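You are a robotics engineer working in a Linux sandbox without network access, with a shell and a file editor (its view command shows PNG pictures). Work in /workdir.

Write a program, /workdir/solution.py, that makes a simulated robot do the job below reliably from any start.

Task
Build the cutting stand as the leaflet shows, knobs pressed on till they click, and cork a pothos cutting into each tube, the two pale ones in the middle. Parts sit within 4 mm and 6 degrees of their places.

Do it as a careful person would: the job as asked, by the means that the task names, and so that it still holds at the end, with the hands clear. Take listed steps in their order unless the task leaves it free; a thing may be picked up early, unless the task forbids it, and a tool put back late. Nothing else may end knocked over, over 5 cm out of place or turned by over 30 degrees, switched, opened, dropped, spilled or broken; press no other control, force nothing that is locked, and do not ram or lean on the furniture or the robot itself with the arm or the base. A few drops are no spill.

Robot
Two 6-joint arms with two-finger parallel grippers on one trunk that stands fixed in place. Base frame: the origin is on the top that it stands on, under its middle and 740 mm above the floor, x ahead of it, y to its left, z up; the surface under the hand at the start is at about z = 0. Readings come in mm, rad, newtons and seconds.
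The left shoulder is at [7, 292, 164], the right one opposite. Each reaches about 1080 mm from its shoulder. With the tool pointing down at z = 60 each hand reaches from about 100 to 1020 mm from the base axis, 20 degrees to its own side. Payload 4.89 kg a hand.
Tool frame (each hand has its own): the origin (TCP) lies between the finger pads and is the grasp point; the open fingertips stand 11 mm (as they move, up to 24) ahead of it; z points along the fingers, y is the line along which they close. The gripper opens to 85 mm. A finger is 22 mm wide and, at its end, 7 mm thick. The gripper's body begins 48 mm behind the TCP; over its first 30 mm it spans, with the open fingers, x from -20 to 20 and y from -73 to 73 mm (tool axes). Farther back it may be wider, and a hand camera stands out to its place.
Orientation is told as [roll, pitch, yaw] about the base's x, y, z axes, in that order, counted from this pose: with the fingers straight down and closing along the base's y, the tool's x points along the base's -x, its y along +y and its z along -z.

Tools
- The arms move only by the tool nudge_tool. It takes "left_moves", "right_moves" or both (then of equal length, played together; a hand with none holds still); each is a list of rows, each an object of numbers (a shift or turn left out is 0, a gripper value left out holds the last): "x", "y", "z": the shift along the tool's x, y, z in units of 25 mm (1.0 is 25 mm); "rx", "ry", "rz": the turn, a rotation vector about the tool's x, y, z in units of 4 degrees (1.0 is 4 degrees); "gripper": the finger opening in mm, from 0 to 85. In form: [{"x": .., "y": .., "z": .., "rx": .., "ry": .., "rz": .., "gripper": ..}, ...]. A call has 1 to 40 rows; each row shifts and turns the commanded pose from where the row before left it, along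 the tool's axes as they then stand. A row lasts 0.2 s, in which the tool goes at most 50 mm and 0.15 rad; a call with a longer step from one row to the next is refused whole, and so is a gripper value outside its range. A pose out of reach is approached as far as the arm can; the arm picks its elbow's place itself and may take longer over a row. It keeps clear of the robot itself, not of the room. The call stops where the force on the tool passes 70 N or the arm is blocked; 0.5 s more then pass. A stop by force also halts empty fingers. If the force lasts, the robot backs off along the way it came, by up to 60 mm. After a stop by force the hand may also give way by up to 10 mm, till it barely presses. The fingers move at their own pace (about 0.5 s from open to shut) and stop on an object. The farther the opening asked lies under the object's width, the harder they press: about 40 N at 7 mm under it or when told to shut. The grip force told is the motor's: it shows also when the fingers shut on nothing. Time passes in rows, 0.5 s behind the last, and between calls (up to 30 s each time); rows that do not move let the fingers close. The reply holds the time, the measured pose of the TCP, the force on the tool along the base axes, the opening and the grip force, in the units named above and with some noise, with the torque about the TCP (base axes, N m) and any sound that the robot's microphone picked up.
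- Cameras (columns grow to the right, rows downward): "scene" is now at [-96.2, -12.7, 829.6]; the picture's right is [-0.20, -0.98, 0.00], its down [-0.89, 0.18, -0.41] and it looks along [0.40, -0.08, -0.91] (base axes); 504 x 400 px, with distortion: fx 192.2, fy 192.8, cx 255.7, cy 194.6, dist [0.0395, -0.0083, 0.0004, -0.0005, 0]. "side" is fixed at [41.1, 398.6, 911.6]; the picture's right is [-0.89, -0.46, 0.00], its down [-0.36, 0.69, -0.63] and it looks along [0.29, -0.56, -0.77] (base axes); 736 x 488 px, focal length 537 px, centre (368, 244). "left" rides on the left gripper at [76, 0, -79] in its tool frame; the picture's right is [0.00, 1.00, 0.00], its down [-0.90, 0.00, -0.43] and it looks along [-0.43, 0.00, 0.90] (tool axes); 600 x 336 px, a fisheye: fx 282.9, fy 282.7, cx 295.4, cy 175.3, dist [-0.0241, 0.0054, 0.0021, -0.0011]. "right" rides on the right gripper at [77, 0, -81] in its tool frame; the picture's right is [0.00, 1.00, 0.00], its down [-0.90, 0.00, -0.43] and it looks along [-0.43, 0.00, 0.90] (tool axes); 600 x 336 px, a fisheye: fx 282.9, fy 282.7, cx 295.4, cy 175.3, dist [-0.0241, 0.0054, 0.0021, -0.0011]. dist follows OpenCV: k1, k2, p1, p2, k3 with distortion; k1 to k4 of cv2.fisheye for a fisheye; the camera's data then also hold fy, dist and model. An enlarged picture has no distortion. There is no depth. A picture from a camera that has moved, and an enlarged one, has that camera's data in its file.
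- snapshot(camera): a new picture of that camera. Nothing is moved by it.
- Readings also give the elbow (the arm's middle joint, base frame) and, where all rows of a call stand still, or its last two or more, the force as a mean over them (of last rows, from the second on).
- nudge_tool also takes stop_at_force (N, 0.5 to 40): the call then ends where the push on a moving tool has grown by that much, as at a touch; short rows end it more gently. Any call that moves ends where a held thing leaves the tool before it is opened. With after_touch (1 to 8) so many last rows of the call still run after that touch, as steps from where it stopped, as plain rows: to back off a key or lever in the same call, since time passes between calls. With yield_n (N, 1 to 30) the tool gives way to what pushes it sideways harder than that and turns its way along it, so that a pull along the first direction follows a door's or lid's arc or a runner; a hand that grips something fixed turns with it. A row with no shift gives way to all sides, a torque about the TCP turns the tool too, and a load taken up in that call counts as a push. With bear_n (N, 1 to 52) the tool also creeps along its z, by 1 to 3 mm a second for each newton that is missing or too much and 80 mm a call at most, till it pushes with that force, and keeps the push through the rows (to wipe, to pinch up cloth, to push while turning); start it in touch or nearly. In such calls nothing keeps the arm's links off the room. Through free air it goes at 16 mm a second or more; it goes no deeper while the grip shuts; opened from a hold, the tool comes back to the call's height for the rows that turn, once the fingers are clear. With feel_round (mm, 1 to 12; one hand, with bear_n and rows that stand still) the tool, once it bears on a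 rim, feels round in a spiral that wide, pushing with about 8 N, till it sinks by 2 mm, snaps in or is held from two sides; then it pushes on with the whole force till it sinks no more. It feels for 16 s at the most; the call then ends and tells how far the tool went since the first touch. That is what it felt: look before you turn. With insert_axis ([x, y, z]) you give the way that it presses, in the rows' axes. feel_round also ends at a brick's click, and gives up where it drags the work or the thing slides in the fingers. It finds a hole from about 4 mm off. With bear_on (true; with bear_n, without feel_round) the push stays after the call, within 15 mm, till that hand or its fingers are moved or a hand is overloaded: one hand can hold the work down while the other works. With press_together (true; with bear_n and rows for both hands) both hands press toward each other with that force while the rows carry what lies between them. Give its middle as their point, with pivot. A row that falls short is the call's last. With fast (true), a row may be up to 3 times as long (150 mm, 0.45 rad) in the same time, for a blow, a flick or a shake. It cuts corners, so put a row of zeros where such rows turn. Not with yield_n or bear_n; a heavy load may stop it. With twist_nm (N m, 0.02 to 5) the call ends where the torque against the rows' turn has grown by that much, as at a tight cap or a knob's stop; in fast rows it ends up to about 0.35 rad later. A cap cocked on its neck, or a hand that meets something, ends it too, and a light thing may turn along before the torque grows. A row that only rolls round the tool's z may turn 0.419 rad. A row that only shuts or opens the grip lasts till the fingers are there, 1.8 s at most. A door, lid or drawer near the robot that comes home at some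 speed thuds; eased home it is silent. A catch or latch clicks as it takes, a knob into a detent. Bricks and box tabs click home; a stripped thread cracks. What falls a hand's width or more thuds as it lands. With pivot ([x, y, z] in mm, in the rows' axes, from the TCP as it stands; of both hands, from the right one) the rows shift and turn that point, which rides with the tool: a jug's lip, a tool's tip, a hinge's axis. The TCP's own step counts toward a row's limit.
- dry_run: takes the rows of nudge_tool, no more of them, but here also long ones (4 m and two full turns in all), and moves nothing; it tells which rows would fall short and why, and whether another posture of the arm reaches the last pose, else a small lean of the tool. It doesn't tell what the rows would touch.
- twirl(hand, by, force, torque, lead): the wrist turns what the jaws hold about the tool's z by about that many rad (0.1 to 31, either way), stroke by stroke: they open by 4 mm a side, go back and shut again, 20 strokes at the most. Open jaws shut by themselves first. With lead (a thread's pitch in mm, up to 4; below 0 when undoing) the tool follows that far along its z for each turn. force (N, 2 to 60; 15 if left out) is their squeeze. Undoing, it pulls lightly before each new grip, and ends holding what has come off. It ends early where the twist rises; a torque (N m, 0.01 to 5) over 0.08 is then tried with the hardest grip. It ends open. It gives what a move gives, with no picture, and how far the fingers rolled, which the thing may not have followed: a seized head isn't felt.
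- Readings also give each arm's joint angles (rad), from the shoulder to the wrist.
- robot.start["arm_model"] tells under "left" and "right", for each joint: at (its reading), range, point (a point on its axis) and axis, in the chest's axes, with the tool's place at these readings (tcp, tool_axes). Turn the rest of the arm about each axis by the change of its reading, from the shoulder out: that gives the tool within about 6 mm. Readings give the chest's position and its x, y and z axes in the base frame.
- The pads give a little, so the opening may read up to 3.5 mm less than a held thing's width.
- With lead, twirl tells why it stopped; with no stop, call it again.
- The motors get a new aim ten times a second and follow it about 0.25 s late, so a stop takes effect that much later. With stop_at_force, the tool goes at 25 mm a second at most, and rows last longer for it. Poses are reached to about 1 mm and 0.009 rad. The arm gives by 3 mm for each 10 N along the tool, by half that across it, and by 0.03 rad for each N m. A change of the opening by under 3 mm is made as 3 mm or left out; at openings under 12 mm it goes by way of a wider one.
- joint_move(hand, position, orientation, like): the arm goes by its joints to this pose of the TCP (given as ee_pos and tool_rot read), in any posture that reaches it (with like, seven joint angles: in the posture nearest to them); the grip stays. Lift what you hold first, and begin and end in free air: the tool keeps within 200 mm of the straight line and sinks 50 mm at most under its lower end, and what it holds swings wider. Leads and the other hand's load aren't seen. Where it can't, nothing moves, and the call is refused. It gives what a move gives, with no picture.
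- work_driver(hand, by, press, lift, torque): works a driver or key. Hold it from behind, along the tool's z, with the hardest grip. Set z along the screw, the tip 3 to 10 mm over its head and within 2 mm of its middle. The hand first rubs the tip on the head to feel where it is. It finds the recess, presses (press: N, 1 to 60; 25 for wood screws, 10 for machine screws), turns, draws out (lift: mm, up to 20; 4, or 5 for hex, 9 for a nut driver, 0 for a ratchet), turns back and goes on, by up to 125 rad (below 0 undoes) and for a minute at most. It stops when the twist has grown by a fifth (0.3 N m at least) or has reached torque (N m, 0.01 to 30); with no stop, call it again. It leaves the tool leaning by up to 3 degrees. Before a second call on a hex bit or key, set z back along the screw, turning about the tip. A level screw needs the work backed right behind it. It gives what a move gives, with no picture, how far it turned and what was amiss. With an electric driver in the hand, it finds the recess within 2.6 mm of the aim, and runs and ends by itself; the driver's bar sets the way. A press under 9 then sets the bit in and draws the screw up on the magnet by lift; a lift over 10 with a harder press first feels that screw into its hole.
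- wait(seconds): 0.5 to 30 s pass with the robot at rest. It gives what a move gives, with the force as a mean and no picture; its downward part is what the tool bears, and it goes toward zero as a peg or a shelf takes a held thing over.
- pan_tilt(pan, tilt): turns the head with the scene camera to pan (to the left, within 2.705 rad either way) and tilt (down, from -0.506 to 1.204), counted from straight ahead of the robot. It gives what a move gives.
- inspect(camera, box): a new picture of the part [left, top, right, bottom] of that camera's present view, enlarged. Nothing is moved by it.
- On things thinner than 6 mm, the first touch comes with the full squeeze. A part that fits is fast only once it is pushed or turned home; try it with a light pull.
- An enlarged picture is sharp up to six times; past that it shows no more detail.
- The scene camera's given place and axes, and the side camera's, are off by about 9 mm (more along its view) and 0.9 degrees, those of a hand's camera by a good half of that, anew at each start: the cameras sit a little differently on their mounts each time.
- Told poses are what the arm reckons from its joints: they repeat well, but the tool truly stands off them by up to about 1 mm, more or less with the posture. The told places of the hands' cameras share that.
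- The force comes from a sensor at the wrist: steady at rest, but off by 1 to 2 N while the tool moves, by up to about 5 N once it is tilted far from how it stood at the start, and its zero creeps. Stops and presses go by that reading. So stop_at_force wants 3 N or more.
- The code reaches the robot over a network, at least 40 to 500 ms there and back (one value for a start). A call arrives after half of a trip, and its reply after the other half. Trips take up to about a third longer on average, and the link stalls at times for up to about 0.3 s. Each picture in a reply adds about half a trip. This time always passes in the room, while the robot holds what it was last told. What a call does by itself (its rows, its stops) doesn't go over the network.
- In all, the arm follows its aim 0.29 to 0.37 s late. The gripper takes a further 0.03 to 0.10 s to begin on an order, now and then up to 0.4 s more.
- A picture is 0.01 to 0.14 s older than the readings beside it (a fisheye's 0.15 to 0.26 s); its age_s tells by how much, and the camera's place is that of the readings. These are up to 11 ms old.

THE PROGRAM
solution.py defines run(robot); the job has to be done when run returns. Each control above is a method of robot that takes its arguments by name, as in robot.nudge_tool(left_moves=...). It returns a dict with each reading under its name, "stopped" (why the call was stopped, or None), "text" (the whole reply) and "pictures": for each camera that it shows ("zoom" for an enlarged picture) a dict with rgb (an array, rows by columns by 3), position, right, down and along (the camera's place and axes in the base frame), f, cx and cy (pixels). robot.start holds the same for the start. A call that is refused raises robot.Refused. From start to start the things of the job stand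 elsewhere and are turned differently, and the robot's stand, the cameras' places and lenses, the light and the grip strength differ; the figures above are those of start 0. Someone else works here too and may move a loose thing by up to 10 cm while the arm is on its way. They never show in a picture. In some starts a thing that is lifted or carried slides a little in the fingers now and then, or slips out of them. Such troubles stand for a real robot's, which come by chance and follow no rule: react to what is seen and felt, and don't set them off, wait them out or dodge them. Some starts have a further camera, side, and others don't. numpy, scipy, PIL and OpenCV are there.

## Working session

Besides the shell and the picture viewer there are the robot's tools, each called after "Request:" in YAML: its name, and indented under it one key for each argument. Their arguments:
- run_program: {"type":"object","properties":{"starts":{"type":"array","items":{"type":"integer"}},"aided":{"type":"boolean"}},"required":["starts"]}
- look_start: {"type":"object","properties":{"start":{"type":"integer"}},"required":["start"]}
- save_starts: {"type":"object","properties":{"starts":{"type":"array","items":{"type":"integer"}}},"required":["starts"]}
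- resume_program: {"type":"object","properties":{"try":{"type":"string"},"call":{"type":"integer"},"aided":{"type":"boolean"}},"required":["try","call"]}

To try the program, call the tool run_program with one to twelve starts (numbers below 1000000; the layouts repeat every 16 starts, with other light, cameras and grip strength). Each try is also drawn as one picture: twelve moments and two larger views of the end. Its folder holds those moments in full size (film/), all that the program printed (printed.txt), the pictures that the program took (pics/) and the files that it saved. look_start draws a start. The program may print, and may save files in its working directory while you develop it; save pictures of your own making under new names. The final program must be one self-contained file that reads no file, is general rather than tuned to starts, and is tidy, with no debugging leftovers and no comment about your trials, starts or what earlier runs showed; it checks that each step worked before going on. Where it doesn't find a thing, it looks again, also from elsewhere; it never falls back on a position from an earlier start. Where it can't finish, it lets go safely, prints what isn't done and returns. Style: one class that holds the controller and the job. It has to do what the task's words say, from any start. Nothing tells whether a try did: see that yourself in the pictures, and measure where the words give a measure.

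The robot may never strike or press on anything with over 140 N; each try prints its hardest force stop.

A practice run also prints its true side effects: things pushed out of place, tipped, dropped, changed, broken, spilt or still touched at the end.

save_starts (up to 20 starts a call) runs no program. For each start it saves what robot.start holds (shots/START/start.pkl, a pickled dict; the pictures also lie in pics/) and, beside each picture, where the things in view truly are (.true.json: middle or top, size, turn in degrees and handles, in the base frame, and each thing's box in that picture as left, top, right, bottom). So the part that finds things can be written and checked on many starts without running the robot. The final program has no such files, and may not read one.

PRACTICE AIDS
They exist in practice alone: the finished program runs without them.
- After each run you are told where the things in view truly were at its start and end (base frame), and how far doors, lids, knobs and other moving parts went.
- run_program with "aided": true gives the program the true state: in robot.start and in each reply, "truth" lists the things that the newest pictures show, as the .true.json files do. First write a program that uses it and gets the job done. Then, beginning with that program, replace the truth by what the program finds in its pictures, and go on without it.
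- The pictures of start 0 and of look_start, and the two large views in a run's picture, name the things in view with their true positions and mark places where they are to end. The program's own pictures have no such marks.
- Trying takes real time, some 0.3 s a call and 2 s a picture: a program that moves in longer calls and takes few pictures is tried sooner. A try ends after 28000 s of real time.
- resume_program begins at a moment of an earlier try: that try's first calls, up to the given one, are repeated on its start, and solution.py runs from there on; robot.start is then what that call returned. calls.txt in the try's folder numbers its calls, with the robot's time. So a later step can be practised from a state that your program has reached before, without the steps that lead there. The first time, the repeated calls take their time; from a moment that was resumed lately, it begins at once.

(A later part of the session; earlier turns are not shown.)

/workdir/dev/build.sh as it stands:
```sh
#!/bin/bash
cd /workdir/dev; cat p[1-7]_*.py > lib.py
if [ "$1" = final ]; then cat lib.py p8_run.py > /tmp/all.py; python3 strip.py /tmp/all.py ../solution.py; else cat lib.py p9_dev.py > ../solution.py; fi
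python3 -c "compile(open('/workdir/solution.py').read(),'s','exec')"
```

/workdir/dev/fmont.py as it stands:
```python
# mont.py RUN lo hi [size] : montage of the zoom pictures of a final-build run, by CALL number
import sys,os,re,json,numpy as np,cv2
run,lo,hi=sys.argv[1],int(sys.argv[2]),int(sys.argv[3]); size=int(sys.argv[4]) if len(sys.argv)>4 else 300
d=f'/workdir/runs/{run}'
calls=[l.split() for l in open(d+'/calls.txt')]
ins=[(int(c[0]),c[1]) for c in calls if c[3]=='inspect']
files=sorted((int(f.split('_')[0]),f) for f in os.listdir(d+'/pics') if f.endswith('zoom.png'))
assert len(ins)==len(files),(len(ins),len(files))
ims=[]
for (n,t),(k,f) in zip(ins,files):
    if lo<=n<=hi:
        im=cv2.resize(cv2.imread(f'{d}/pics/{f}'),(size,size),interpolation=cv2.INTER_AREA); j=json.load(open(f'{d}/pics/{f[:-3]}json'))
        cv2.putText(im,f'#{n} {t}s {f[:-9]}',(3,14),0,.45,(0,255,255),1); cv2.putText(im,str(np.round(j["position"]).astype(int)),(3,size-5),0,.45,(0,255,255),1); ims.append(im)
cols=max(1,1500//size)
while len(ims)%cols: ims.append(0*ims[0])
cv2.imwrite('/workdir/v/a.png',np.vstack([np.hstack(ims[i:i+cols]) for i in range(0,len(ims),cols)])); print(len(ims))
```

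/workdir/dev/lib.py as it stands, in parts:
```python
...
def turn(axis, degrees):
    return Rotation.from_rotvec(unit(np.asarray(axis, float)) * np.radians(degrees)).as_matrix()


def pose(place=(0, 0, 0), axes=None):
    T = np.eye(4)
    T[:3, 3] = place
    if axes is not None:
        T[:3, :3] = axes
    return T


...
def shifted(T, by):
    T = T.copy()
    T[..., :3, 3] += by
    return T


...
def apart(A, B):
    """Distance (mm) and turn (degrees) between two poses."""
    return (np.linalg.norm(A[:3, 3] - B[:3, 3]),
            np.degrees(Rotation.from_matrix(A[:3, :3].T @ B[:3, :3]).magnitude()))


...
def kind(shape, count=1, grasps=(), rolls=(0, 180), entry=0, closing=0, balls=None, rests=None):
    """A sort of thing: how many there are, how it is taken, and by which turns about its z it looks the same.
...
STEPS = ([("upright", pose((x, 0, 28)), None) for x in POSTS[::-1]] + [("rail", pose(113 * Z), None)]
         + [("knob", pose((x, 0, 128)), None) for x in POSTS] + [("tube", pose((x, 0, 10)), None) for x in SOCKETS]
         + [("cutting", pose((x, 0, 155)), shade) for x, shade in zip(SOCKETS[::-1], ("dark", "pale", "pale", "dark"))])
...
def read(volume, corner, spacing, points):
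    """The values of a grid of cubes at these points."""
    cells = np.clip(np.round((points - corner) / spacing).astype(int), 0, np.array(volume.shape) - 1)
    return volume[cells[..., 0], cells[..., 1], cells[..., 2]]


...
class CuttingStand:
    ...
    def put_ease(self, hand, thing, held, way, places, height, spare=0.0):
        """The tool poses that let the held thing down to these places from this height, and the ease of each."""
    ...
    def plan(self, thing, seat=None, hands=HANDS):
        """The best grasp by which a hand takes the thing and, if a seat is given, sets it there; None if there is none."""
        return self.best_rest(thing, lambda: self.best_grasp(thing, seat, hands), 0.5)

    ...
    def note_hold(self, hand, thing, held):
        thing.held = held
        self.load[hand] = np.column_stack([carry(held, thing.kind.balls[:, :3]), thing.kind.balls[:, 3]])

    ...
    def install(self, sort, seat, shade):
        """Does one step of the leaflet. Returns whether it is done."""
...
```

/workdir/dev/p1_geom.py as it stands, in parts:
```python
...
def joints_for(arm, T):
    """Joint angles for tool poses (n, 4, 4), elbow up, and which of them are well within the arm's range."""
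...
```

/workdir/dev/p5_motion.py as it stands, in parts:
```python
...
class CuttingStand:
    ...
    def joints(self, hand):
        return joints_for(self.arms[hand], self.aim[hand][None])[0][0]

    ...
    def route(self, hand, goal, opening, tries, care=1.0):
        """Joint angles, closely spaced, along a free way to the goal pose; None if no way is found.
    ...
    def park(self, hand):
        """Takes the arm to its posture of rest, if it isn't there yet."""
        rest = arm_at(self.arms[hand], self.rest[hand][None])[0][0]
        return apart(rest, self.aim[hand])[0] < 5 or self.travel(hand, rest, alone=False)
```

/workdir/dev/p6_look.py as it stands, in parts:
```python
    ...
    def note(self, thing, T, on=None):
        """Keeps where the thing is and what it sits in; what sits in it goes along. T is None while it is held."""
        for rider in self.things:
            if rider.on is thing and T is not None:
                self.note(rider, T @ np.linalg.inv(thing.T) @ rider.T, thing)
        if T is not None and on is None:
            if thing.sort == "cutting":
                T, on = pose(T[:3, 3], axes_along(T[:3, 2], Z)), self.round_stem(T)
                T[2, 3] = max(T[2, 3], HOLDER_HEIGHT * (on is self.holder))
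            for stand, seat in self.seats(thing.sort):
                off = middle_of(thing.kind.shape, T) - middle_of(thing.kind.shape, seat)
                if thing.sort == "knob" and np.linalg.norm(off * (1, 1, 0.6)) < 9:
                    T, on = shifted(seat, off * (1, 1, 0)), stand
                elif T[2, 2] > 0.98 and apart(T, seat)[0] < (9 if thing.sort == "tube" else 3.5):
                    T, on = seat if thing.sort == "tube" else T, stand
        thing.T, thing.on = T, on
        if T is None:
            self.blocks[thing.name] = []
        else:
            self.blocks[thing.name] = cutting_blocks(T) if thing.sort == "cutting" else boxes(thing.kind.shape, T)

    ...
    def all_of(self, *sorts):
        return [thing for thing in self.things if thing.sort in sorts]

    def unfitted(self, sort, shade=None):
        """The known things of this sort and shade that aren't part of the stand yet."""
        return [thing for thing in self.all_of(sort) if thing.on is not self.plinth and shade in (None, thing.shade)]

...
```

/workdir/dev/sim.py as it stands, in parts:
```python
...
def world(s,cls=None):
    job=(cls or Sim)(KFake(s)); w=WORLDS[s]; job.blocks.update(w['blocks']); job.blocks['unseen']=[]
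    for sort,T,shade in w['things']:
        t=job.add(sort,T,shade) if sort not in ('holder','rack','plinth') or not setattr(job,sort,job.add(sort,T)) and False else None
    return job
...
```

View /workdir/v/a.png

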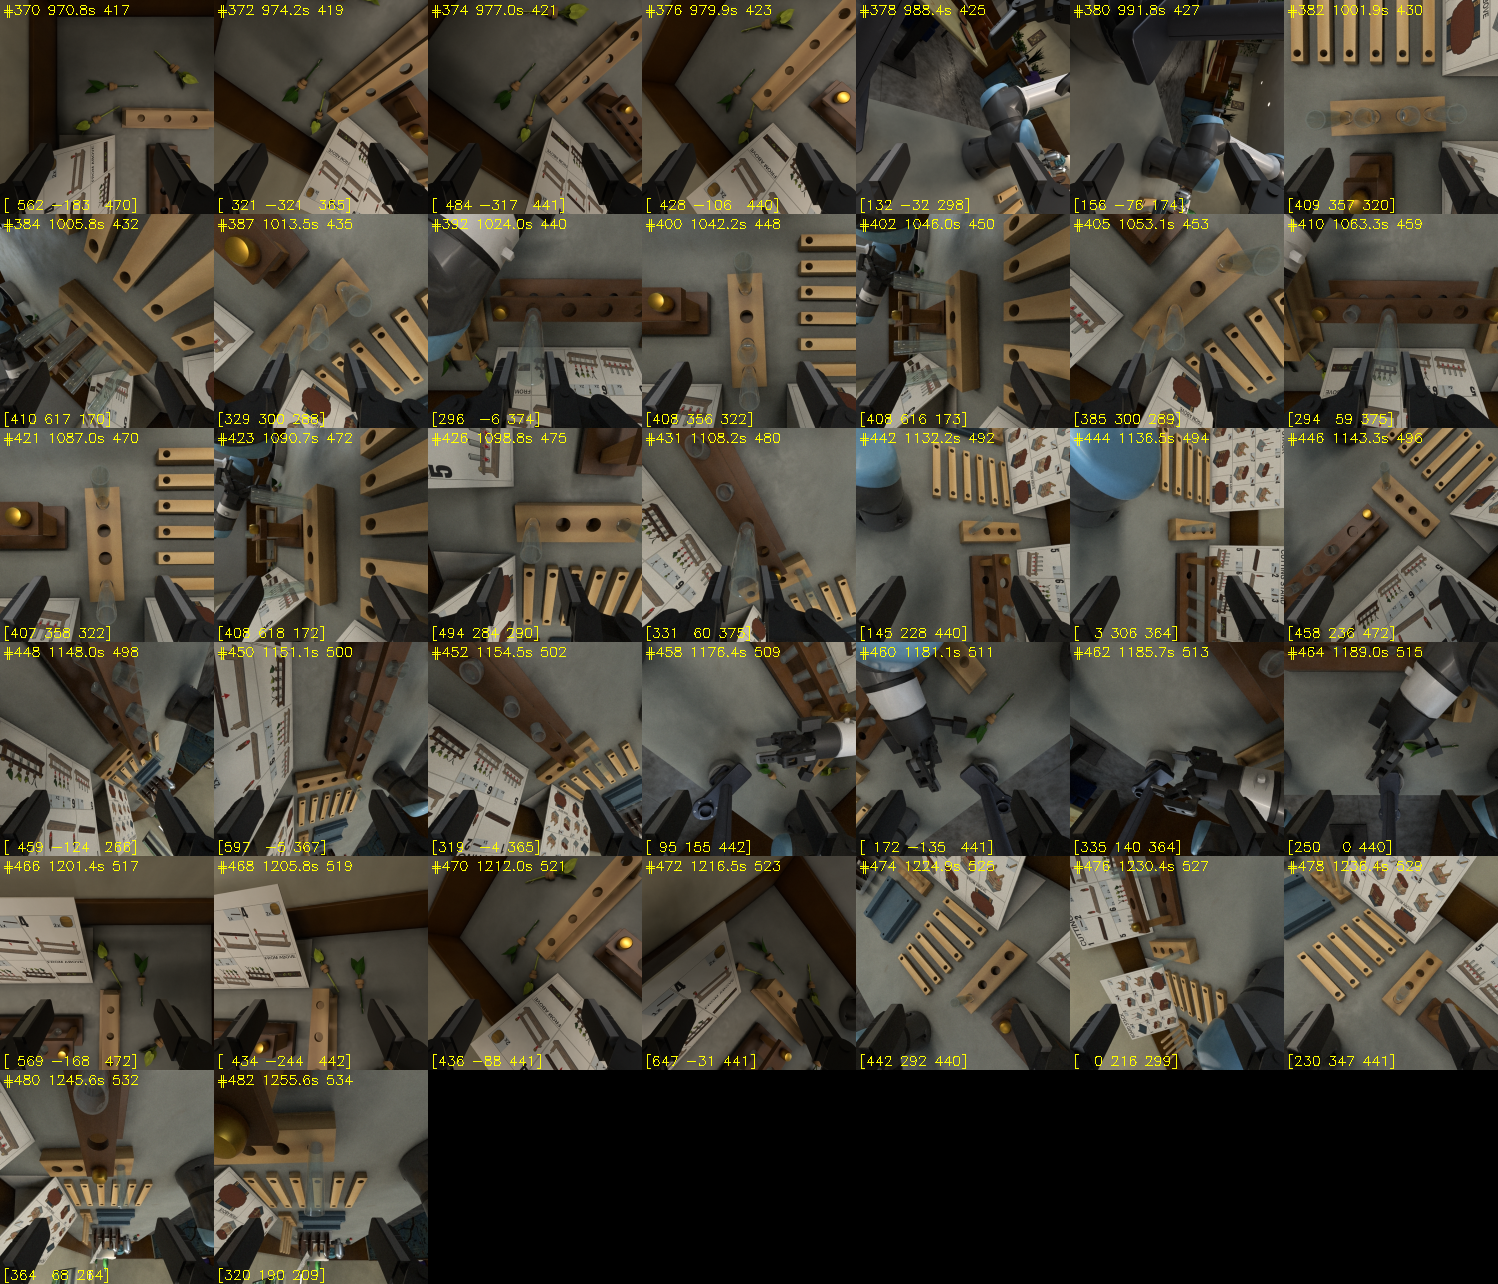

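```bash
cd /workdir; sed -n 316,352p runs/075_start235/calls.txt | tr '\n' ';'; echo; sed -n 385,393p runs/075_start235/calls.txt | tr '\n' ';'; python dev/fmont.py 075_start235 312 352 375; grep -n "def round_grasps" -A14 dev/p3_parts.py; sed -n 181,186p dev/p3_parts.py
```

```text
316 836.8 s inspect;317 839.3 s nudge_tool;318 842.5 s nudge_tool;319 842.8 s inspect;320 845.9 s nudge_tool;321 847.7 s nudge_tool;322 849.5 s nudge_tool;323 852.1 s nudge_tool;324 852.3 s inspect;325 854.0 s nudge_tool;326 855.0 s nudge_tool;327 857.7 s nudge_tool;328 859.0 s nudge_tool;329 860.6 s nudge_tool;330 861.9 s nudge_tool;331 864.1 s nudge_tool;332 866.5 s nudge_tool;333 869.2 s nudge_tool;334 870.4 s nudge_tool;335 872.0 s nudge_tool;336 873.4 s nudge_tool;337 878.2 s nudge_tool;338 878.4 s inspect;339 882.2 s nudge_tool;340 882.4 s inspect;341 885.2 s nudge_tool;342 891.6 s nudge_tool;343 891.9 s inspect;344 895.0 s nudge_tool;345 896.2 s nudge_tool;346 898.1 s nudge_tool;347 905.3 s nudge_tool;348 906.5 s nudge_tool;349 908.2 s nudge_tool;350 913.4 s nudge_tool;351 913.6 s inspect;352 918.7 s nudge_tool;
385 1008.8 s nudge_tool;386 1013.3 s nudge_tool;387 1013.5 s inspect;388 1016.6 s nudge_tool;389 1018.4 s nudge_tool;390 1020.2 s nudge_tool;391 1023.7 s nudge_tool;392 1024.0 s inspect;393 1025.5 s nudge_tool;12
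119:def round_grasps(width, top):
120-    """Ways to take the last 18 mm of a round part."""
121-    options = ((0, 13, 0), (20, 9.5, 0.2), (40, 7.5, 0.5), (60, 7, 0.8), (75, 8, 0.9), (90, 9.5, 1))
122-    return [way for tilt, past, cost in options for way in grasp_set(width, ALL_ROUND, tilt, (top - 5) * Z, past, cost, 0.2)]
123-
124-
125-def end_grasps(length):
126-    """Ways to take a short round part by its two ends."""
127-    ways = grasp_set(length, [0], 0, 0 * Z, 7, 1.3)
128-    for way in ways:
129-        way.poses = np.stack([pose(length / 2 * Z, turn(Z, roll) @ turn(X, 90)) @ way.poses[0] for roll in ALL_ROUND])
130-    return for_moving(ways)
131-
132-
133-def pushes(opening):
TUBE_GRASPS = round_grasps(25, 145) + for_moving([
    way for tilt, past in ((65, 5), (90, 9), (115, 5)) for height in (16, 55, 95)
    for way in grasp_set(25, ALL_ROUND, tilt, height * Z, past, 1.3)])
RAIL_GRASPS = [
    way for tilt in (0, 15, 30) for x in (0, -16, 16, -66, 66)
    for way in grasp_set(46, (0, 180), tilt, (x, 0, 2.5 + 11 * np.sin(np.radians(tilt))), 0, tilt / 60 + abs(x) / 80)]
```

View /workdir/v/a.png

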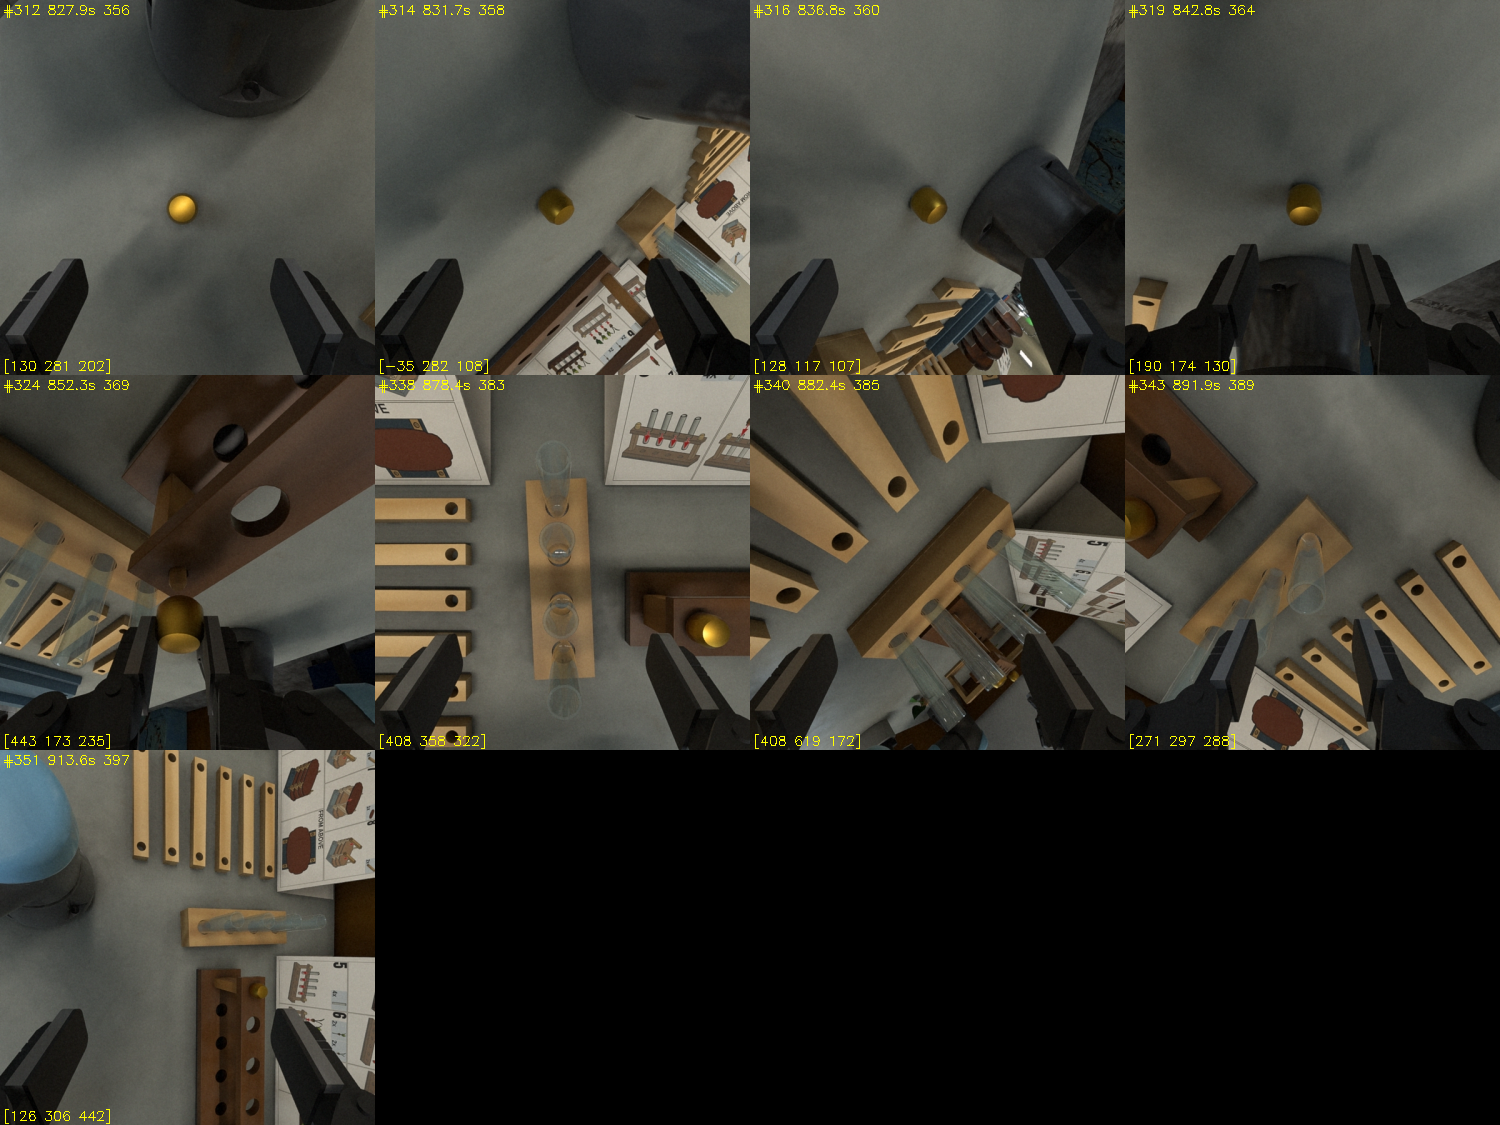

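```bash
cd /workdir; grep -a -n "STEP 6" -A16 runs/069_start139/log.txt | cut -c1-170; grep -a -l "not brought\|no put" runs/06*/log.txt; grep -a -h -B4 "not brought\|no put" runs/06[5-9]*/log.txt | grep -a "reach\|not brought\|no put" | cut -c1-150 | head -20; grep -n "def connect" -A26 dev/p1_geom.py; head -c 3500 dev/sim.py; sed -n 306,311p runs/075_start235/calls.txt | tr '\n' ';'; python dev/fmont.py 075_start235 353 368 375
```

```text
232:STEP 6
233-  follow rack 1 (407.9 359.1 0.0|z 0.00 0.00 1.00|yaw 2.5) 0.84 [1.3 0.1]
234-  reach tube 4 left w 25 47 tilt 0 (379.9 357.9 157.0|z 0.00 0.00 -1.00|yaw 47.5) score 4.0 [ 0.  0. 60.]
235-   #318 l 1 {} [460.5, 204.8, 132.0] F [0.3, -0.2, -0.2] w 47.2 0.1 
236-  in place 0.84
237-   #321 l 10 {'stop_at_force': 10} [380.6, 357.8, 155.9] F [0.8, 0.2, 0.6] w 47.2 0.0 
238-   #322 l 1 {} [380.6, 357.8, 156.1] F [1.0, 0.0, 0.6] w 24.1 19.3 
239-  HOLD tube 4 325 [0.7071, 0.7071, -0.004, 0.1867, 0.7071, -0.7071, 0.0, 0.0, -0.0028, -0.0028, -1.0, 150.1005]
240-  track rail 7 1 0.94 [-0.3   0.01 -0.02]
241-   #326 l 1 {'stop_at_force': 8} [372.2, 61.4, 286.1] F [0.4, 0.0, -0.5] w 24.1 19.9 
242-  bias [ 0.5 -0.  -0. ]
243-   #327 l 1 {'stop_at_force': 8} [371.9, 61.3, 281.9] F [0.6, -0.1, 0.3] w 24.1 19.9 
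244-   #328 l 27 {'stop_at_force': 8} [371.8, 61.0, 162.9] F [1.3, -0.5, 0.7] w 24.1 19.7 stopped in row 27 (left hand): FORCE
245-  left to go 2.8 [ 0.1 -0.4]
246-   #329 l 1 {} [370.7, 60.8, 162.8] F [0.6, -0.1, 0.1] w 47.6 0.0 
247-   #331 l 1 {} [371.1, 61.6, 212.4] F [0.5, -0.4, 0.0] w 12.7 0.0 
248-   #333 l 8 {'stop_at_force': 4} [371.3, 61.8, 179.2] F [0.3, -0.2, 1.0] w 12.7 0.1 stopped in row 8 (left hand): FORCE
runs/063_start74/log.txt
runs/067_start129/log.txt
runs/067_start133/log.txt
runs/067_start134/log.txt
runs/067_start135/log.txt
runs/069_start138/log.txt
runs/069_start139/log.txt
  no put
  no put
  no put
  no put
  no put
  not brought None [430. 148.]
  not brought None [428. 159.]
  not brought None [ 92. 148.]
  not brought None [100. 168.]
  not brought None [ 96. 147.]
  not brought None [ 64. 147.]
  not brought None [153. 147.]
  no put
  no put
  no put
  no put
  no put
  no put
  no put
  no put
318:def connect(first, last, free_part, waypoint, tries):
319-    """A way between two sets of joint angles: a tree of corners grows from each, till the two meet; else None.
320-
321-    free_part(a, b) gives the straight way from a to b as far as it is free; waypoint tells where to grow to.
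322-    """
323-    def open_between(a, b):
324-        way = free_part(a, b)
325-        return len(way) > 0 and np.allclose(way[-1], b)
326-
327-    def nearest(tree, target):
328-        return [tree[k] for k in np.argsort(joint_span([branch[-1] for branch in tree], target))]
329-
330-    def shortened(corners):
331-        corners = [q for a, b in zip(corners, corners[1:]) for q in np.linspace(a, b, 3)[:-1]] + corners[-1:]
332-        kept = corners[:1]
333-        while len(corners) > 1:
334-            corners = corners[next((k for k in range(len(corners) - 1, 1, -1) if open_between(corners[0], corners[k])), 1):]
335-            kept.append(corners[0])
336-        return kept
337-
338-    trees, corners = ([[first]], [[last]]), [first, last] if open_between(first, last) else None
339-    for turns, side in itertools.product(range(tries), (0, 1)):
340-        if corners:
341-            break
342-        target = waypoint(turns, trees[side][(turns > 2) * turns * 7919 % len(trees[side])][-1])
343-        branch = nearest(trees[side], target)[0]
344-        way = free_part(branch[-1], target)
# kinematic simulation of the whole job with perfect perception: python3 dev/sim.py LAYOUT... ; exec it with NOMAIN=1 for world()
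exec(open('/workdir/dev/off.py').read())
from fake import Fake
WORLDS=pickle.load(open('/workdir/dev/worlds.pkl','rb'))
class KFake(Fake):
    n=0
    def nudge_tool(s,**k):
        st=Fake.nudge_tool(s,**k); st['stopped']=None; st['text']=''; s.n+=1
        if 'stop_at_force' in k and s.touch: st['stopped']=None
        return st
    touch=False
class Sim(CuttingStand):
    grab=None
    def shoot(s,*a,**k): return None
    def in_place(s,*a): return True
    def follow(s,*a): pass
    def track_stand(s,*a): return True
    def see_hold(s,*a): return 0
    def hold_agrees(s,*a): return True
    def seated(s,*a): return True
    def check_cuttings(s,steps): return [x for x in steps if not s.fitted(*x[:2])]
    def take_stock(s): pass
    def search(s,sort,enough,looks=0): return enough()
    def examine(s,hand,thing): s.examined=thing; return True
    def reach_for(s,thing,plan): s.grab=plan.way.width; return CuttingStand.reach_for(s,thing,plan)
    def squeezes(s,hand): return s.width(hand)<s.grab-1
    def grip(s,hand,opening):
        CuttingStand.grip(s,hand,max(opening,s.grab-2))
    def let_down(s,hand,thing,put,feel):
        s.park(other(hand)); s.slide(hand,put); return True
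def world(s,cls=None):
    job=(cls or Sim)(KFake(s)); w=WORLDS[s]; job.blocks.update(w['blocks']); job.blocks['unseen']=[]
    for sort,T,shade in w['things']:
        t=job.add(sort,T,shade) if sort not in ('holder','rack','plinth') or not setattr(job,sort,job.add(sort,T)) and False else None
    return job
def checkpoint(*a): pass
def listing(*a): pass
if 'NOMAIN' not in globals():
    import io,contextlib
    for s in map(int,sys.argv[1:]):
        t0=time.time(); LOG=open(f'/tmp/sim{s}.txt','w'); job=world(s); out=io.StringIO()
        with contextlib.redirect_stdout(out): job.work()
        L=open(f'/tmp/sim{s}.txt').read()
        print(s,'%.0fs'%(time.time()-t0),'aside',L.count('ASIDE'),'rake',L.count('RAKE'),'shove',L.count('SHOVE'),'noway',L.count('no way'),'notbrought',L.count('not brought'),'noput',L.count('no put'),'|',out.getvalue().replace('Not done: the ','').replace(" mm from the plinth's middle.\n",'; ')[:150],flush=True)
306 815.6 s nudge_tool;307 818.5 s nudge_tool;308 819.5 s nudge_tool;309 821.0 s nudge_tool;310 822.4 s nudge_tool;311 827.7 s nudge_tool;8
```

View /workdir/v/a.png

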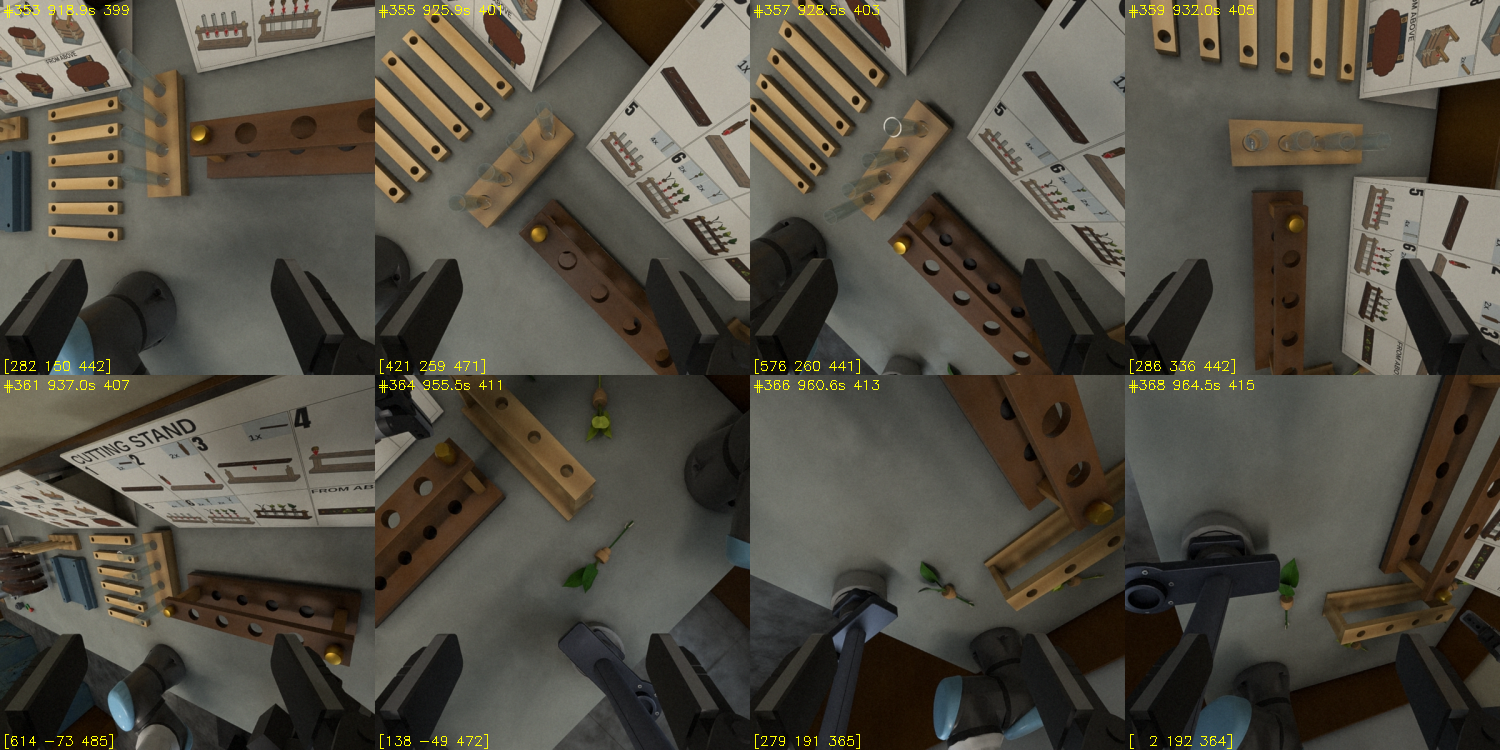

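```bash
cd /workdir; grep -a "STEP 5" -A12 runs/069_start139/log.txt | cut -c1-150; grep -a -B3 "not brought\|no put" runs/069_start139/log.txt | cut -c1-130 | head -20
python - <<'E'
p='dev/p6_look.py'; s=open(p).read()
a="""                elif T[2, 2] > 0.98 and apart(T, seat)[0] < (9 if thing.sort == "tube" else 3.5):
"""
b="""                elif stand is self.rack and T[2, 2] > 0.98 and np.linalg.norm(off * (1, 1, 0.1)) < 11:
                    # The rack hides a tube's lower end, so the height at which it is seen counts for little.
                    T, on = seat, stand
"""
assert s.count(a)==1; open(p,'w').write(s.replace(a,b+a))
E
dev/build.sh >/dev/null
cat > /tmp/t11.py <<'E'
NOMAIN=1
exec(open('/workdir/dev/sim.py').read())
LOG=sys.stdout
job=world(11)
for sort,seat,_ in STEPS[:5]: job.note(job.unfitted(sort)[0], job.plinth.T@seat, job.plinth)
for c,p in zip(job.all_of('cutting'),((592,-177),(542,-285),(328,-352),(114,-136))): job.note(c,pose((*p,14),turn(Y,90)))
t=job.all_of('tube')[0]; T0=t.T.copy()
job.note(t,shifted(T0,(2,-3,38))); print('snap',t.on is job.rack,np.round(t.T[:3,3]))
job.note(t,shifted(T0,(0,22,36))); print('no snap',t.on is None); job.note(t,T0)
t0=time.time(); print(job.install(*STEPS[5]),time.time()-t0,flush=True)
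E
timeout 40 python /tmp/t11.py 2>&1 | cut -c1-170 | tail -30; dev/build.sh final
```

```text
STEP 5
  follow rack 1 (407.8 357.8 0.0|z 0.00 0.00 1.00|yaw 2.6) 0.88 [2.4 0. ]
  reach tube 3 left w 25 47 tilt 0 (323.9 353.9 157.0|z 0.00 0.00 -1.00|yaw 47.6) score 4.0 [ 0.  0. 60.]
   #296 l 1 {} [384.4, 515.1, 137.8] F [0.0, -0.1, 1.2] w 47.2 0.0 
  in place 0.77
   #300 l 10 {'stop_at_force': 10} [324.4, 354.1, 155.5] F [1.1, -0.5, 0.2] w 47.2 0.0 
   #301 l 1 {} [324.5, 354.1, 155.7] F [0.5, -0.7, 0.5] w 24.1 19.9 
  HOLD tube 3 304 [0.7071, 0.7071, -0.0, -0.5946, 0.7071, -0.7071, 0.0, 0.0, -0.0, -0.0, -1.0, 149.6991]
  track rail 7 1 0.94 [-0.25  0.08 -0.11]
   #305 l 1 {'stop_at_force': 8} [370.2, -4.0, 285.4] F [0.6, -0.6, -0.1] w 24.1 19.2 
  bias [-1.9  0.6 -0.3]
   #306 l 1 {'stop_at_force': 8} [372.4, -4.7, 281.9] F [0.4, -0.3, -0.2] w 24.1 19.6 
   #307 l 27 {'stop_at_force': 8} [372.6, -5.3, 159.5] F [1.0, -0.5, 1.1] w 24.1 19.7 stopped in row 27 (left hand): FORCE
  HOLD cutting 13 506 [0.3776, -0.0, -0.926, 6.2101, -0.0, -1.0, 0.0, -0.0, -0.926, 0.0, -0.3776, 17.0625]
  track rail 7 1 0.67 [-0.14  0.   -0.31]
  see hold 3 0.39 [ 0.2  5.4 -7.5 -2.2 35.3 12.1] [(0.0, 0), (0.0, 14), (0.18, 30), (0.0, 28), (0.39, 38), (0.0, 44), (0.15, 48), 
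  no put
snap True [325. 355.   6.]
no snap True
  reach tube 3 left w 25 47 tilt 0 (324.9 355.0 157.0|z 0.00 0.00 -1.00|yaw -177.4) score 4.0 [ 0.  0. 60.]
  HOLD tube 3 7 [-1.0, 0.0, 0.0, 0.0, 0.0, 1.0, 0.0, 0.0, 0.0, 0.0, -1.0, 150.9517]
True 3.639116048812866
```

```bash
cd /workdir; dev/build.sh >/dev/null
cat > /tmp/t11b.py <<'E'
NOMAIN=1
exec(open('/workdir/dev/sim.py').read())
LOG=sys.stdout
job=world(11); h='left'
for sort,seat,_ in STEPS[:5]: job.note(job.unfitted(sort)[0], job.plinth.T@seat, job.plinth)
for c,p in zip(job.all_of('cutting'),((592,-177),(542,-285),(328,-352),(114,-136))): job.note(c,pose((*p,14),turn(Y,90)))
job.grab=25; job.park('right')
t=job.all_of('tube')[0]; T0=t.T.copy(); plan=job.plan(t,STEPS[5][1],[h]); way=plan.way
takes=T0@way.poses
take=min(takes,key=lambda T:np.linalg.norm((T@pose(-50*Z)@job.mount[h])[:3,3]-(271,297,288)))
job.note_hold(h,t,np.linalg.inv(take)@T0); job.note(t,None); job.state=dict(job.state); job.state['left_grip_width']=24.1
puts,room=job.put_ease(h,t,t.held,way,job.plinth.T@STEPS[5][1]@t.kind.rolls,132,-1.5); print(np.round(room,1))
for d in ((0,0,0),(-2,0,0),(-4,0,0),(-2,-2,0),(-2,2,0),(2,0,0),(-3,0,-3)):
    job.aim[h]=shifted(take,np.array(d)+60*Z)
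    turning=np.abs(joints_for(job.arms[h],shifted(puts,132*Z))[0]-job.joints(h)).sum(1)
    out=[]
    for b in np.argsort(0.2*np.sqrt(turning)-room)[:3]:
        t0=time.time(); Q=job.route(h,shifted(puts[b],132*Z),24.1,120); out.append((Q is not None,round(time.time()-t0,2)))
    print(d,np.round(job.joints(h),3),out,flush=True)
E
timeout 25 python /tmp/t11b.py 2>&1 | cut -c1-170 | tail -30; dev/build.sh final; grep -n "def joints_for" -A32 dev/p1_geom.py
```

```text
[-9. -9.  2.  2.  2.  2.  2.  2.  2.  2.  2.  2.  2.  2.  2.  2.  2.  2.
  2.  2.  2.  2.  2.  2.]
(0, 0, 0) [-0.273 -0.633  2.325  1.692  1.571  0.559] [(True, 0.12), (True, 0.12), (True, 0.13)]
(-2, 0, 0) [-0.275 -0.64   2.328  1.687  1.571  0.557] [(True, 0.12), (True, 0.12), (True, 0.12)]
(-4, 0, 0) [-0.277 -0.647  2.33   1.683  1.571  0.554] [(True, 0.15), (True, 0.15), (True, 0.15)]
(-2, -2, 0) [-0.267 -0.638  2.327  1.689  1.571  0.565] [(True, 0.15), (True, 0.15), (True, 0.15)]
(-2, 2, 0) [-0.283 -0.642  2.328  1.686  1.571  0.548] [(True, 0.12), (True, 0.12), (True, 0.12)]
(2, 0, 0) [-0.27  -0.626  2.323  1.697  1.571  0.561] [(True, 0.12), (True, 0.12), (True, 0.12)]
(-3, 0, -3) [-0.276 -0.643  2.336  1.694  1.571  0.555] [(True, 0.12), (True, 0.12), (True, 0.12)]
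138:def joints_for(arm, T):
139-    """Joint angles for tool poses (n, 4, 4), elbow up, and which of them are well within the arm's range."""
140-    x, z = T[:, :3, 0], T[:, :3, 2]
141-    wrist = T[:, :3, 3] - arm.tool * z - arm.base
142-    out2 = wrist[:, 0] ** 2 + wrist[:, 1] ** 2 - arm.side ** 2
143-    out = np.sqrt(np.maximum(out2, 1))
144-    swing = np.arctan2(wrist[:, 1], wrist[:, 0]) - np.arctan2(arm.sign * arm.side, out)
145-    swing = (swing + np.pi) % (2 * np.pi) - np.pi
146-    ahead = np.column_stack([np.cos(swing), np.sin(swing), 0 * swing])
147-    across = np.cross(Z, ahead)
148-    bend = np.arccos(np.clip(arm.sign * np.sum(across * z, 1), -1, 1))
149-    pitch = np.arctan2(-np.sum(z * ahead, 1), -z[:, 2])
150-    link = ahead * np.cos(pitch)[:, None] - Z * np.sin(pitch)[:, None]
151-    r, h = out - arm.wrist * np.cos(pitch), wrist[:, 2] + arm.wrist * np.sin(pitch)
152-    cosine = (r * r + h * h - arm.upper ** 2 - arm.fore ** 2) / (2 * arm.upper * arm.fore)
153-    elbow = np.arccos(np.clip(cosine, -1, 1))
154-    lift = np.arctan2(r, h) - np.arctan2(arm.fore * np.sin(elbow), arm.upper + arm.fore * np.cos(elbow))
155-    low = arm.limits[3, 0] - 0.15
156-    nod = (lift + elbow - pitch - low) % (2 * np.pi) + low
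157-    roll = arm.sign * np.arctan2(-np.sum(x * np.cross(z, link), 1), -np.sum(x * link, 1))
158-    Q = np.column_stack([arm.sign * swing, lift, elbow, nod, bend, roll])
159-    inside = np.all((Q > arm.limits[:, 0] + 0.08) & (Q < arm.limits[:, 1] - 0.08), axis=1)
160-    return Q, inside & (out2 > 70 ** 2) & (elbow > 0.3) & (np.sin(bend) > 0.35)
161-
162-
163-def arm_at(arm, Q):
164-    """Tool poses and the places of the arm's joints for joint angles (n, 6)."""
165-    swing, lift, elbow, nod, bend, roll = (Q[:, [k]] for k in range(6))
166-    ahead = np.hstack([np.cos(swing), arm.sign * np.sin(swing), 0 * swing])
167-    side = arm.sign * np.cross(Z, ahead)
168-    knee = arm.base + arm.upper * (ahead * np.sin(lift) + Z * np.cos(lift))
169-    fore = knee + arm.fore * (ahead * np.sin(lift + elbow) + Z * np.cos(lift + elbow))
170-    pitch = lift + elbow - nod
```

```bash
cd /workdir; python dev/lint.py solution.py; diff bak/final_v3.py solution.py; python -c "import solution; print(solution.run)"; grep -n "log(\|open(\|exec(\|checkpoint\|save_views" solution.py; cp solution.py bak/final_v4.py
```

```text
unused local pushed swing
unused local keel_balls side
unused local pad_balls tip
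unused local pad_balls half
unused local pad_balls s
unused local hand_balls knuckle
unused local hand_balls outer
unused local lathe a
unused local oblong s
unused local fit reach
unused local calibrate reach
unused local grasp_set G
unused local filling radius
unused local matches wider
unused local locate wide
unused local fit_tube heights
unused local find_cuttings fitter
unused local travel marks
unused local viewpoints slants
unused local look across
unused local openness narrow
unused local shove take
unused local cuttings_near balls
unused local check_cuttings views
unknown attrs set()
unused methods/attrs {'work'}
unused globals ['run']
long lines 0 lines 2406
1466a1467,1469
>                 elif stand is self.rack and T[2, 2] > 0.98 and np.linalg.norm(off * (1, 1, 0.1)) < 11:
>                     # The rack hides a tube's lower end, so the height at which it is seen counts for little.
>                     T, on = seat, stand
<function run at 0x7f5890b8e2a0>
370:    logs = np.log(cv2.blur(rgb.astype(np.float32), (5, 5))[::4, ::4].reshape(-1, 3) + 1)
1039:        light = np.log(balanced(view, uv).mean(1) + 10).reshape(6, 16)
1056:    light = cv2.GaussianBlur(np.log(balanced(view).mean(2) + 10), (0, 0), 0.8)
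```

Request:
run_program:
  starts: [251,256,257,258]

```text
start 251: the program ran to its end; ended at 1607 s after 681 calls; force stops 0; side effects: none; picture: runs/076_start251/film.png
truly, at the start (base frame, mm): stand plinth middle [372.0, 94.0, 14.0], turned -90.0 degrees; wooden upright middle [489.0, 212.0, 9.0], turned 89.0 degrees; wooden upright middle [486.0, -27.0, 9.0], turned -95.0 degrees; tube rail middle [238.0, 76.0, 8.0], turned -90.0 degrees; glass tube middle [325.0, 354.0, 79.0], turned 93.0 degrees; glass tube middle [381.0, 357.0, 79.0], turned 93.0 degrees; glass tube middle [437.0, 359.0, 79.0], turned 93.0 degrees; glass tube middle [493.0, 362.0, 79.0], turned 93.0 degrees; dark pothos cutting middle [242.0, -53.0, 45.0], turned -64.0 degrees; pale pothos cutting middle [229.0, -35.0, 27.0], turned -126.0 degrees; pale pothos cutting middle [592.0, -177.0, 19.0], turned -86.0 degrees; dark pothos cutting middle [250.0, 112.0, 29.0], turned -42.0 degrees; brass knob middle [131.0, 280.0, 12.0], turned 90.0 degrees; brass knob middle [123.0, 160.0, 12.0], turned 93.0 degrees; spacer batten middle [439.0, 580.0, 10.0], turned -180.0 degrees; spacer batten middle [496.0, 580.0, 10.0], turned -180.0 degrees
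truly, at the end (base frame, mm): stand plinth middle [372.0, 94.0, 14.0], turned -90.0 degrees; wooden upright middle [372.0, -61.0, 76.0], turned -90.0 degrees; wooden upright middle [372.0, 248.0, 76.0], turned 90.0 degrees; tube rail middle [372.0, 94.0, 121.0], turned -90.0 degrees; glass tube middle [372.0, -5.0, 83.0], turned 45.0 degrees; glass tube middle [372.0, 60.0, 83.0], turned 45.0 degrees; glass tube middle [371.0, 127.0, 83.0], turned 60.0 degrees; glass tube middle [372.0, 193.0, 83.0], turned 60.0 degrees; dark pothos cutting middle [372.0, -4.0, 159.0], turned -130.0 degrees; pale pothos cutting middle [374.0, 132.0, 154.0], turned 62.0 degrees; pale pothos cutting middle [373.0, 55.0, 154.0], turned -86.0 degrees; dark pothos cutting middle [372.0, 193.0, 159.0], turned -128.0 degrees; brass knob middle [372.0, 248.0, 140.0], turned 105.0 degrees; brass knob middle [372.0, -61.0, 140.0], turned 93.0 degrees

start 256: the program ran to its end; ended at 1563 s after 563 calls; force stops 0; side effects: none; picture: runs/076_start256/film.png
truly, at the start (base frame, mm): stand plinth middle [336.0, -36.0, 14.0], turned -89.0 degrees; wooden upright middle [422.0, -4.0, 9.0], turned 91.0 degrees; wooden upright middle [464.0, -182.0, 9.0], turned -126.0 degrees; tube rail middle [235.0, -57.0, 8.0], turned -88.0 degrees; glass tube middle [238.0, 208.0, 79.0], turned 91.0 degrees; glass tube middle [294.0, 208.0, 79.0], turned 91.0 degrees; glass tube middle [350.0, 209.0, 79.0], turned 91.0 degrees; glass tube middle [406.0, 210.0, 79.0], turned 91.0 degrees; dark pothos cutting middle [194.0, -364.0, 94.0], turned -144.0 degrees; pale pothos cutting middle [351.0, -456.0, 20.0], turned 104.0 degrees; pale pothos cutting middle [446.0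, -486.0, 12.0], turned -24.0 degrees; dark pothos cutting middle [457.0, -281.0, 25.0], turned -18.0 degrees; brass knob middle [61.0, 91.0, 12.0], turned -89.0 degrees; brass knob middle [163.0, -32.0, 12.0], turned 65.0 degrees; tube holder middle [322.0, 209.0, 21.0], turned -89.0 degrees; cutting holder middle [347.0, -322.0, 51.0], turned -88.0 degrees
truly, at the end (base frame, mm): stand plinth middle [336.0, -36.0, 14.0], turned -89.0 degrees; wooden upright middle [334.0, 119.0, 76.0], turned 91.0 degrees; wooden upright middle [338.0, -191.0, 76.0], turned -90.0 degrees; tube rail middle [336.0, -36.0, 121.0], turned -89.0 degrees; glass tube middle [337.0, -135.0, 83.0], turned 61.0 degrees; glass tube middle [336.0, -69.0, 83.0], turned 61.0 degrees; glass tube middle [335.0, -3.0, 83.0], turned 61.0 degrees; glass tube middle [334.0, 63.0, 83.0], turned 61.0 degrees; dark pothos cutting middle [336.0, -135.0, 159.0], turned -53.0 degrees; pale pothos cutting middle [330.0, -3.0, 154.0], turned -178.0 degrees; pale pothos cutting middle [334.0, -74.0, 154.0], turned -117.0 degrees; dark pothos cutting middle [334.0, 63.0, 159.0], turned -46.0 degrees; brass knob middle [334.0, 119.0, 140.0], turned -42.0 degrees; brass knob middle [338.0, -191.0, 140.0], turned 65.0 degrees
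The cutting slipped out of the right hand as it was lifted.

start 257: the program ran to its end; ended at 1531 s after 637 calls; force stops 0; side effects: none; picture: runs/076_start257/film.png
truly, at the start (base frame, mm): stand plinth middle [360.0, -61.0, 14.0], turned -88.0 degrees; wooden upright middle [457.0, 76.0, 9.0], turned 94.0 degrees; wooden upright middle [459.0, -173.0, 9.0], turned -101.0 degrees; tube rail middle [229.0, -70.0, 8.0], turned -89.0 degrees; glass tube middle [209.0, 183.0, 79.0], turned 90.0 degrees; glass tube middle [265.0, 184.0, 79.0], turned 90.0 degrees; glass tube middle [321.0, 184.0, 79.0], turned 90.0 degrees; glass tube middle [377.0, 184.0, 79.0], turned 90.0 degrees; dark pothos cutting middle [303.0, -261.0, 15.0], turned 82.0 degrees; pale pothos cutting middle [225.0, -372.0, 19.0], turned 24.0 degrees; pale pothos cutting middle [457.0, -321.0, 101.0], turned -172.0 degrees; dark pothos cutting middle [568.0, -301.0, 14.0], turned -131.0 degrees; brass knob middle [101.0, 106.0, 12.0], turned 169.0 degrees; brass knob middle [156.0, 42.0, 12.0], turned 129.0 degrees; cutting stand leaflet middle [630.0, -38.0, 133.0], turned -90.0 degrees; cutting holder middle [354.0, -320.0, 51.0], turned -90.0 degrees
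truly, at the end (base frame, mm): stand plinth middle [360.0, -61.0, 14.0], turned -88.0 degrees; wooden upright middle [355.0, 94.0, 76.0], turned 92.0 degrees; wooden upright middle [365.0, -216.0, 76.0], turned -88.0 degrees; tube rail middle [360.0, -60.0, 121.0], turned -88.0 degrees; glass tube middle [362.0, -159.0, 83.0], turned 62.0 degrees; glass tube middle [361.0, -93.0, 83.0], turned 62.0 degrees; glass tube middle [358.0, -27.0, 83.0], turned 63.0 degrees; glass tube middle [356.0, 39.0, 83.0], turned 83.0 degrees; dark pothos cutting middle [357.0, 39.0, 159.0], turned 133.0 degrees; pale pothos cutting middle [356.0, -96.0, 154.0], turned -151.0 degrees; pale pothos cutting middle [363.0, -31.0, 154.0], turned -40.0 degrees; dark pothos cutting middle [362.0, -159.0, 159.0], turned -129.0 degrees; brass knob middle [355.0, 94.0, 140.0], turned -159.0 degrees; brass knob middle [365.0, -216.0, 140.0], turned 130.0 degrees
The upright slipped out of the right hand as it was lifted.
The left hand was stopped short of the cutting, and backs off.
The left hand was stopped short of the cutting, and backs off.

start 258: the program ran to its end; ended at 1103 s after 483 calls; force stops 0; side effects: none; picture: runs/076_start258/film.png
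truly, at the start (base frame, mm): stand plinth middle [362.0, -53.0, 14.0], turned -87.0 degrees; wooden upright middle [458.0, 42.0, 9.0], turned 97.0 degrees; wooden upright middle [484.0, -117.0, 9.0], turned -83.0 degrees; tube rail middle [206.0, -24.0, 8.0], turned -93.0 degrees; glass tube middle [361.0, 229.0, 79.0], turned 87.0 degrees; glass tube middle [417.0, 227.0, 79.0], turned 87.0 degrees; glass tube middle [473.0, 224.0, 79.0], turned 87.0 degrees; glass tube middle [529.0, 221.0, 79.0], turned 87.0 degrees; dark pothos cutting middle [196.0, -24.0, 30.0], turned -139.0 degrees; pale pothos cutting middle [149.0, -172.0, 19.0], turned 46.0 degrees; pale pothos cutting middle [548.0, -375.0, 11.0], turned 169.0 degrees; dark pothos cutting middle [505.0, -414.0, 26.0], turned 103.0 degrees; brass knob middle [254.0, 196.0, 12.0], turned 152.0 degrees; brass knob middle [109.0, 197.0, 12.0], turned 110.0 degrees; cutting stand leaflet middle [629.0, -52.0, 133.0], turned -88.0 degrees; tube holder middle [445.0, 225.0, 21.0], turned -93.0 degrees
truly, at the end (base frame, mm): stand plinth middle [362.0, -53.0, 14.0], turned -87.0 degrees; wooden upright middle [355.0, 102.0, 76.0], turned 93.0 degrees; wooden upright middle [369.0, -208.0, 76.0], turned -88.0 degrees; tube rail middle [361.0, -53.0, 121.0], turned -87.0 degrees; glass tube middle [357.0, 46.0, 83.0], turned 64.0 degrees; glass tube middle [360.0, -19.0, 83.0], turned 62.0 degrees; glass tube middle [363.0, -86.0, 83.0], turned 47.0 degrees; glass tube middle [366.0, -152.0, 83.0], turned 47.0 degrees; dark pothos cutting middle [357.0, 46.0, 159.0], turned 136.0 degrees; pale pothos cutting middle [355.0, -22.0, 154.0], turned -152.0 degrees; pale pothos cutting middle [366.0, -91.0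, 154.0], turned -60.0 degrees; dark pothos cutting middle [365.0, -152.0, 159.0], turned -128.0 degrees; brass knob middle [369.0, -208.0, 140.0], turned 125.0 degrees; brass knob middle [355.0, 102.0, 140.0], turned 38.0 degrees
```

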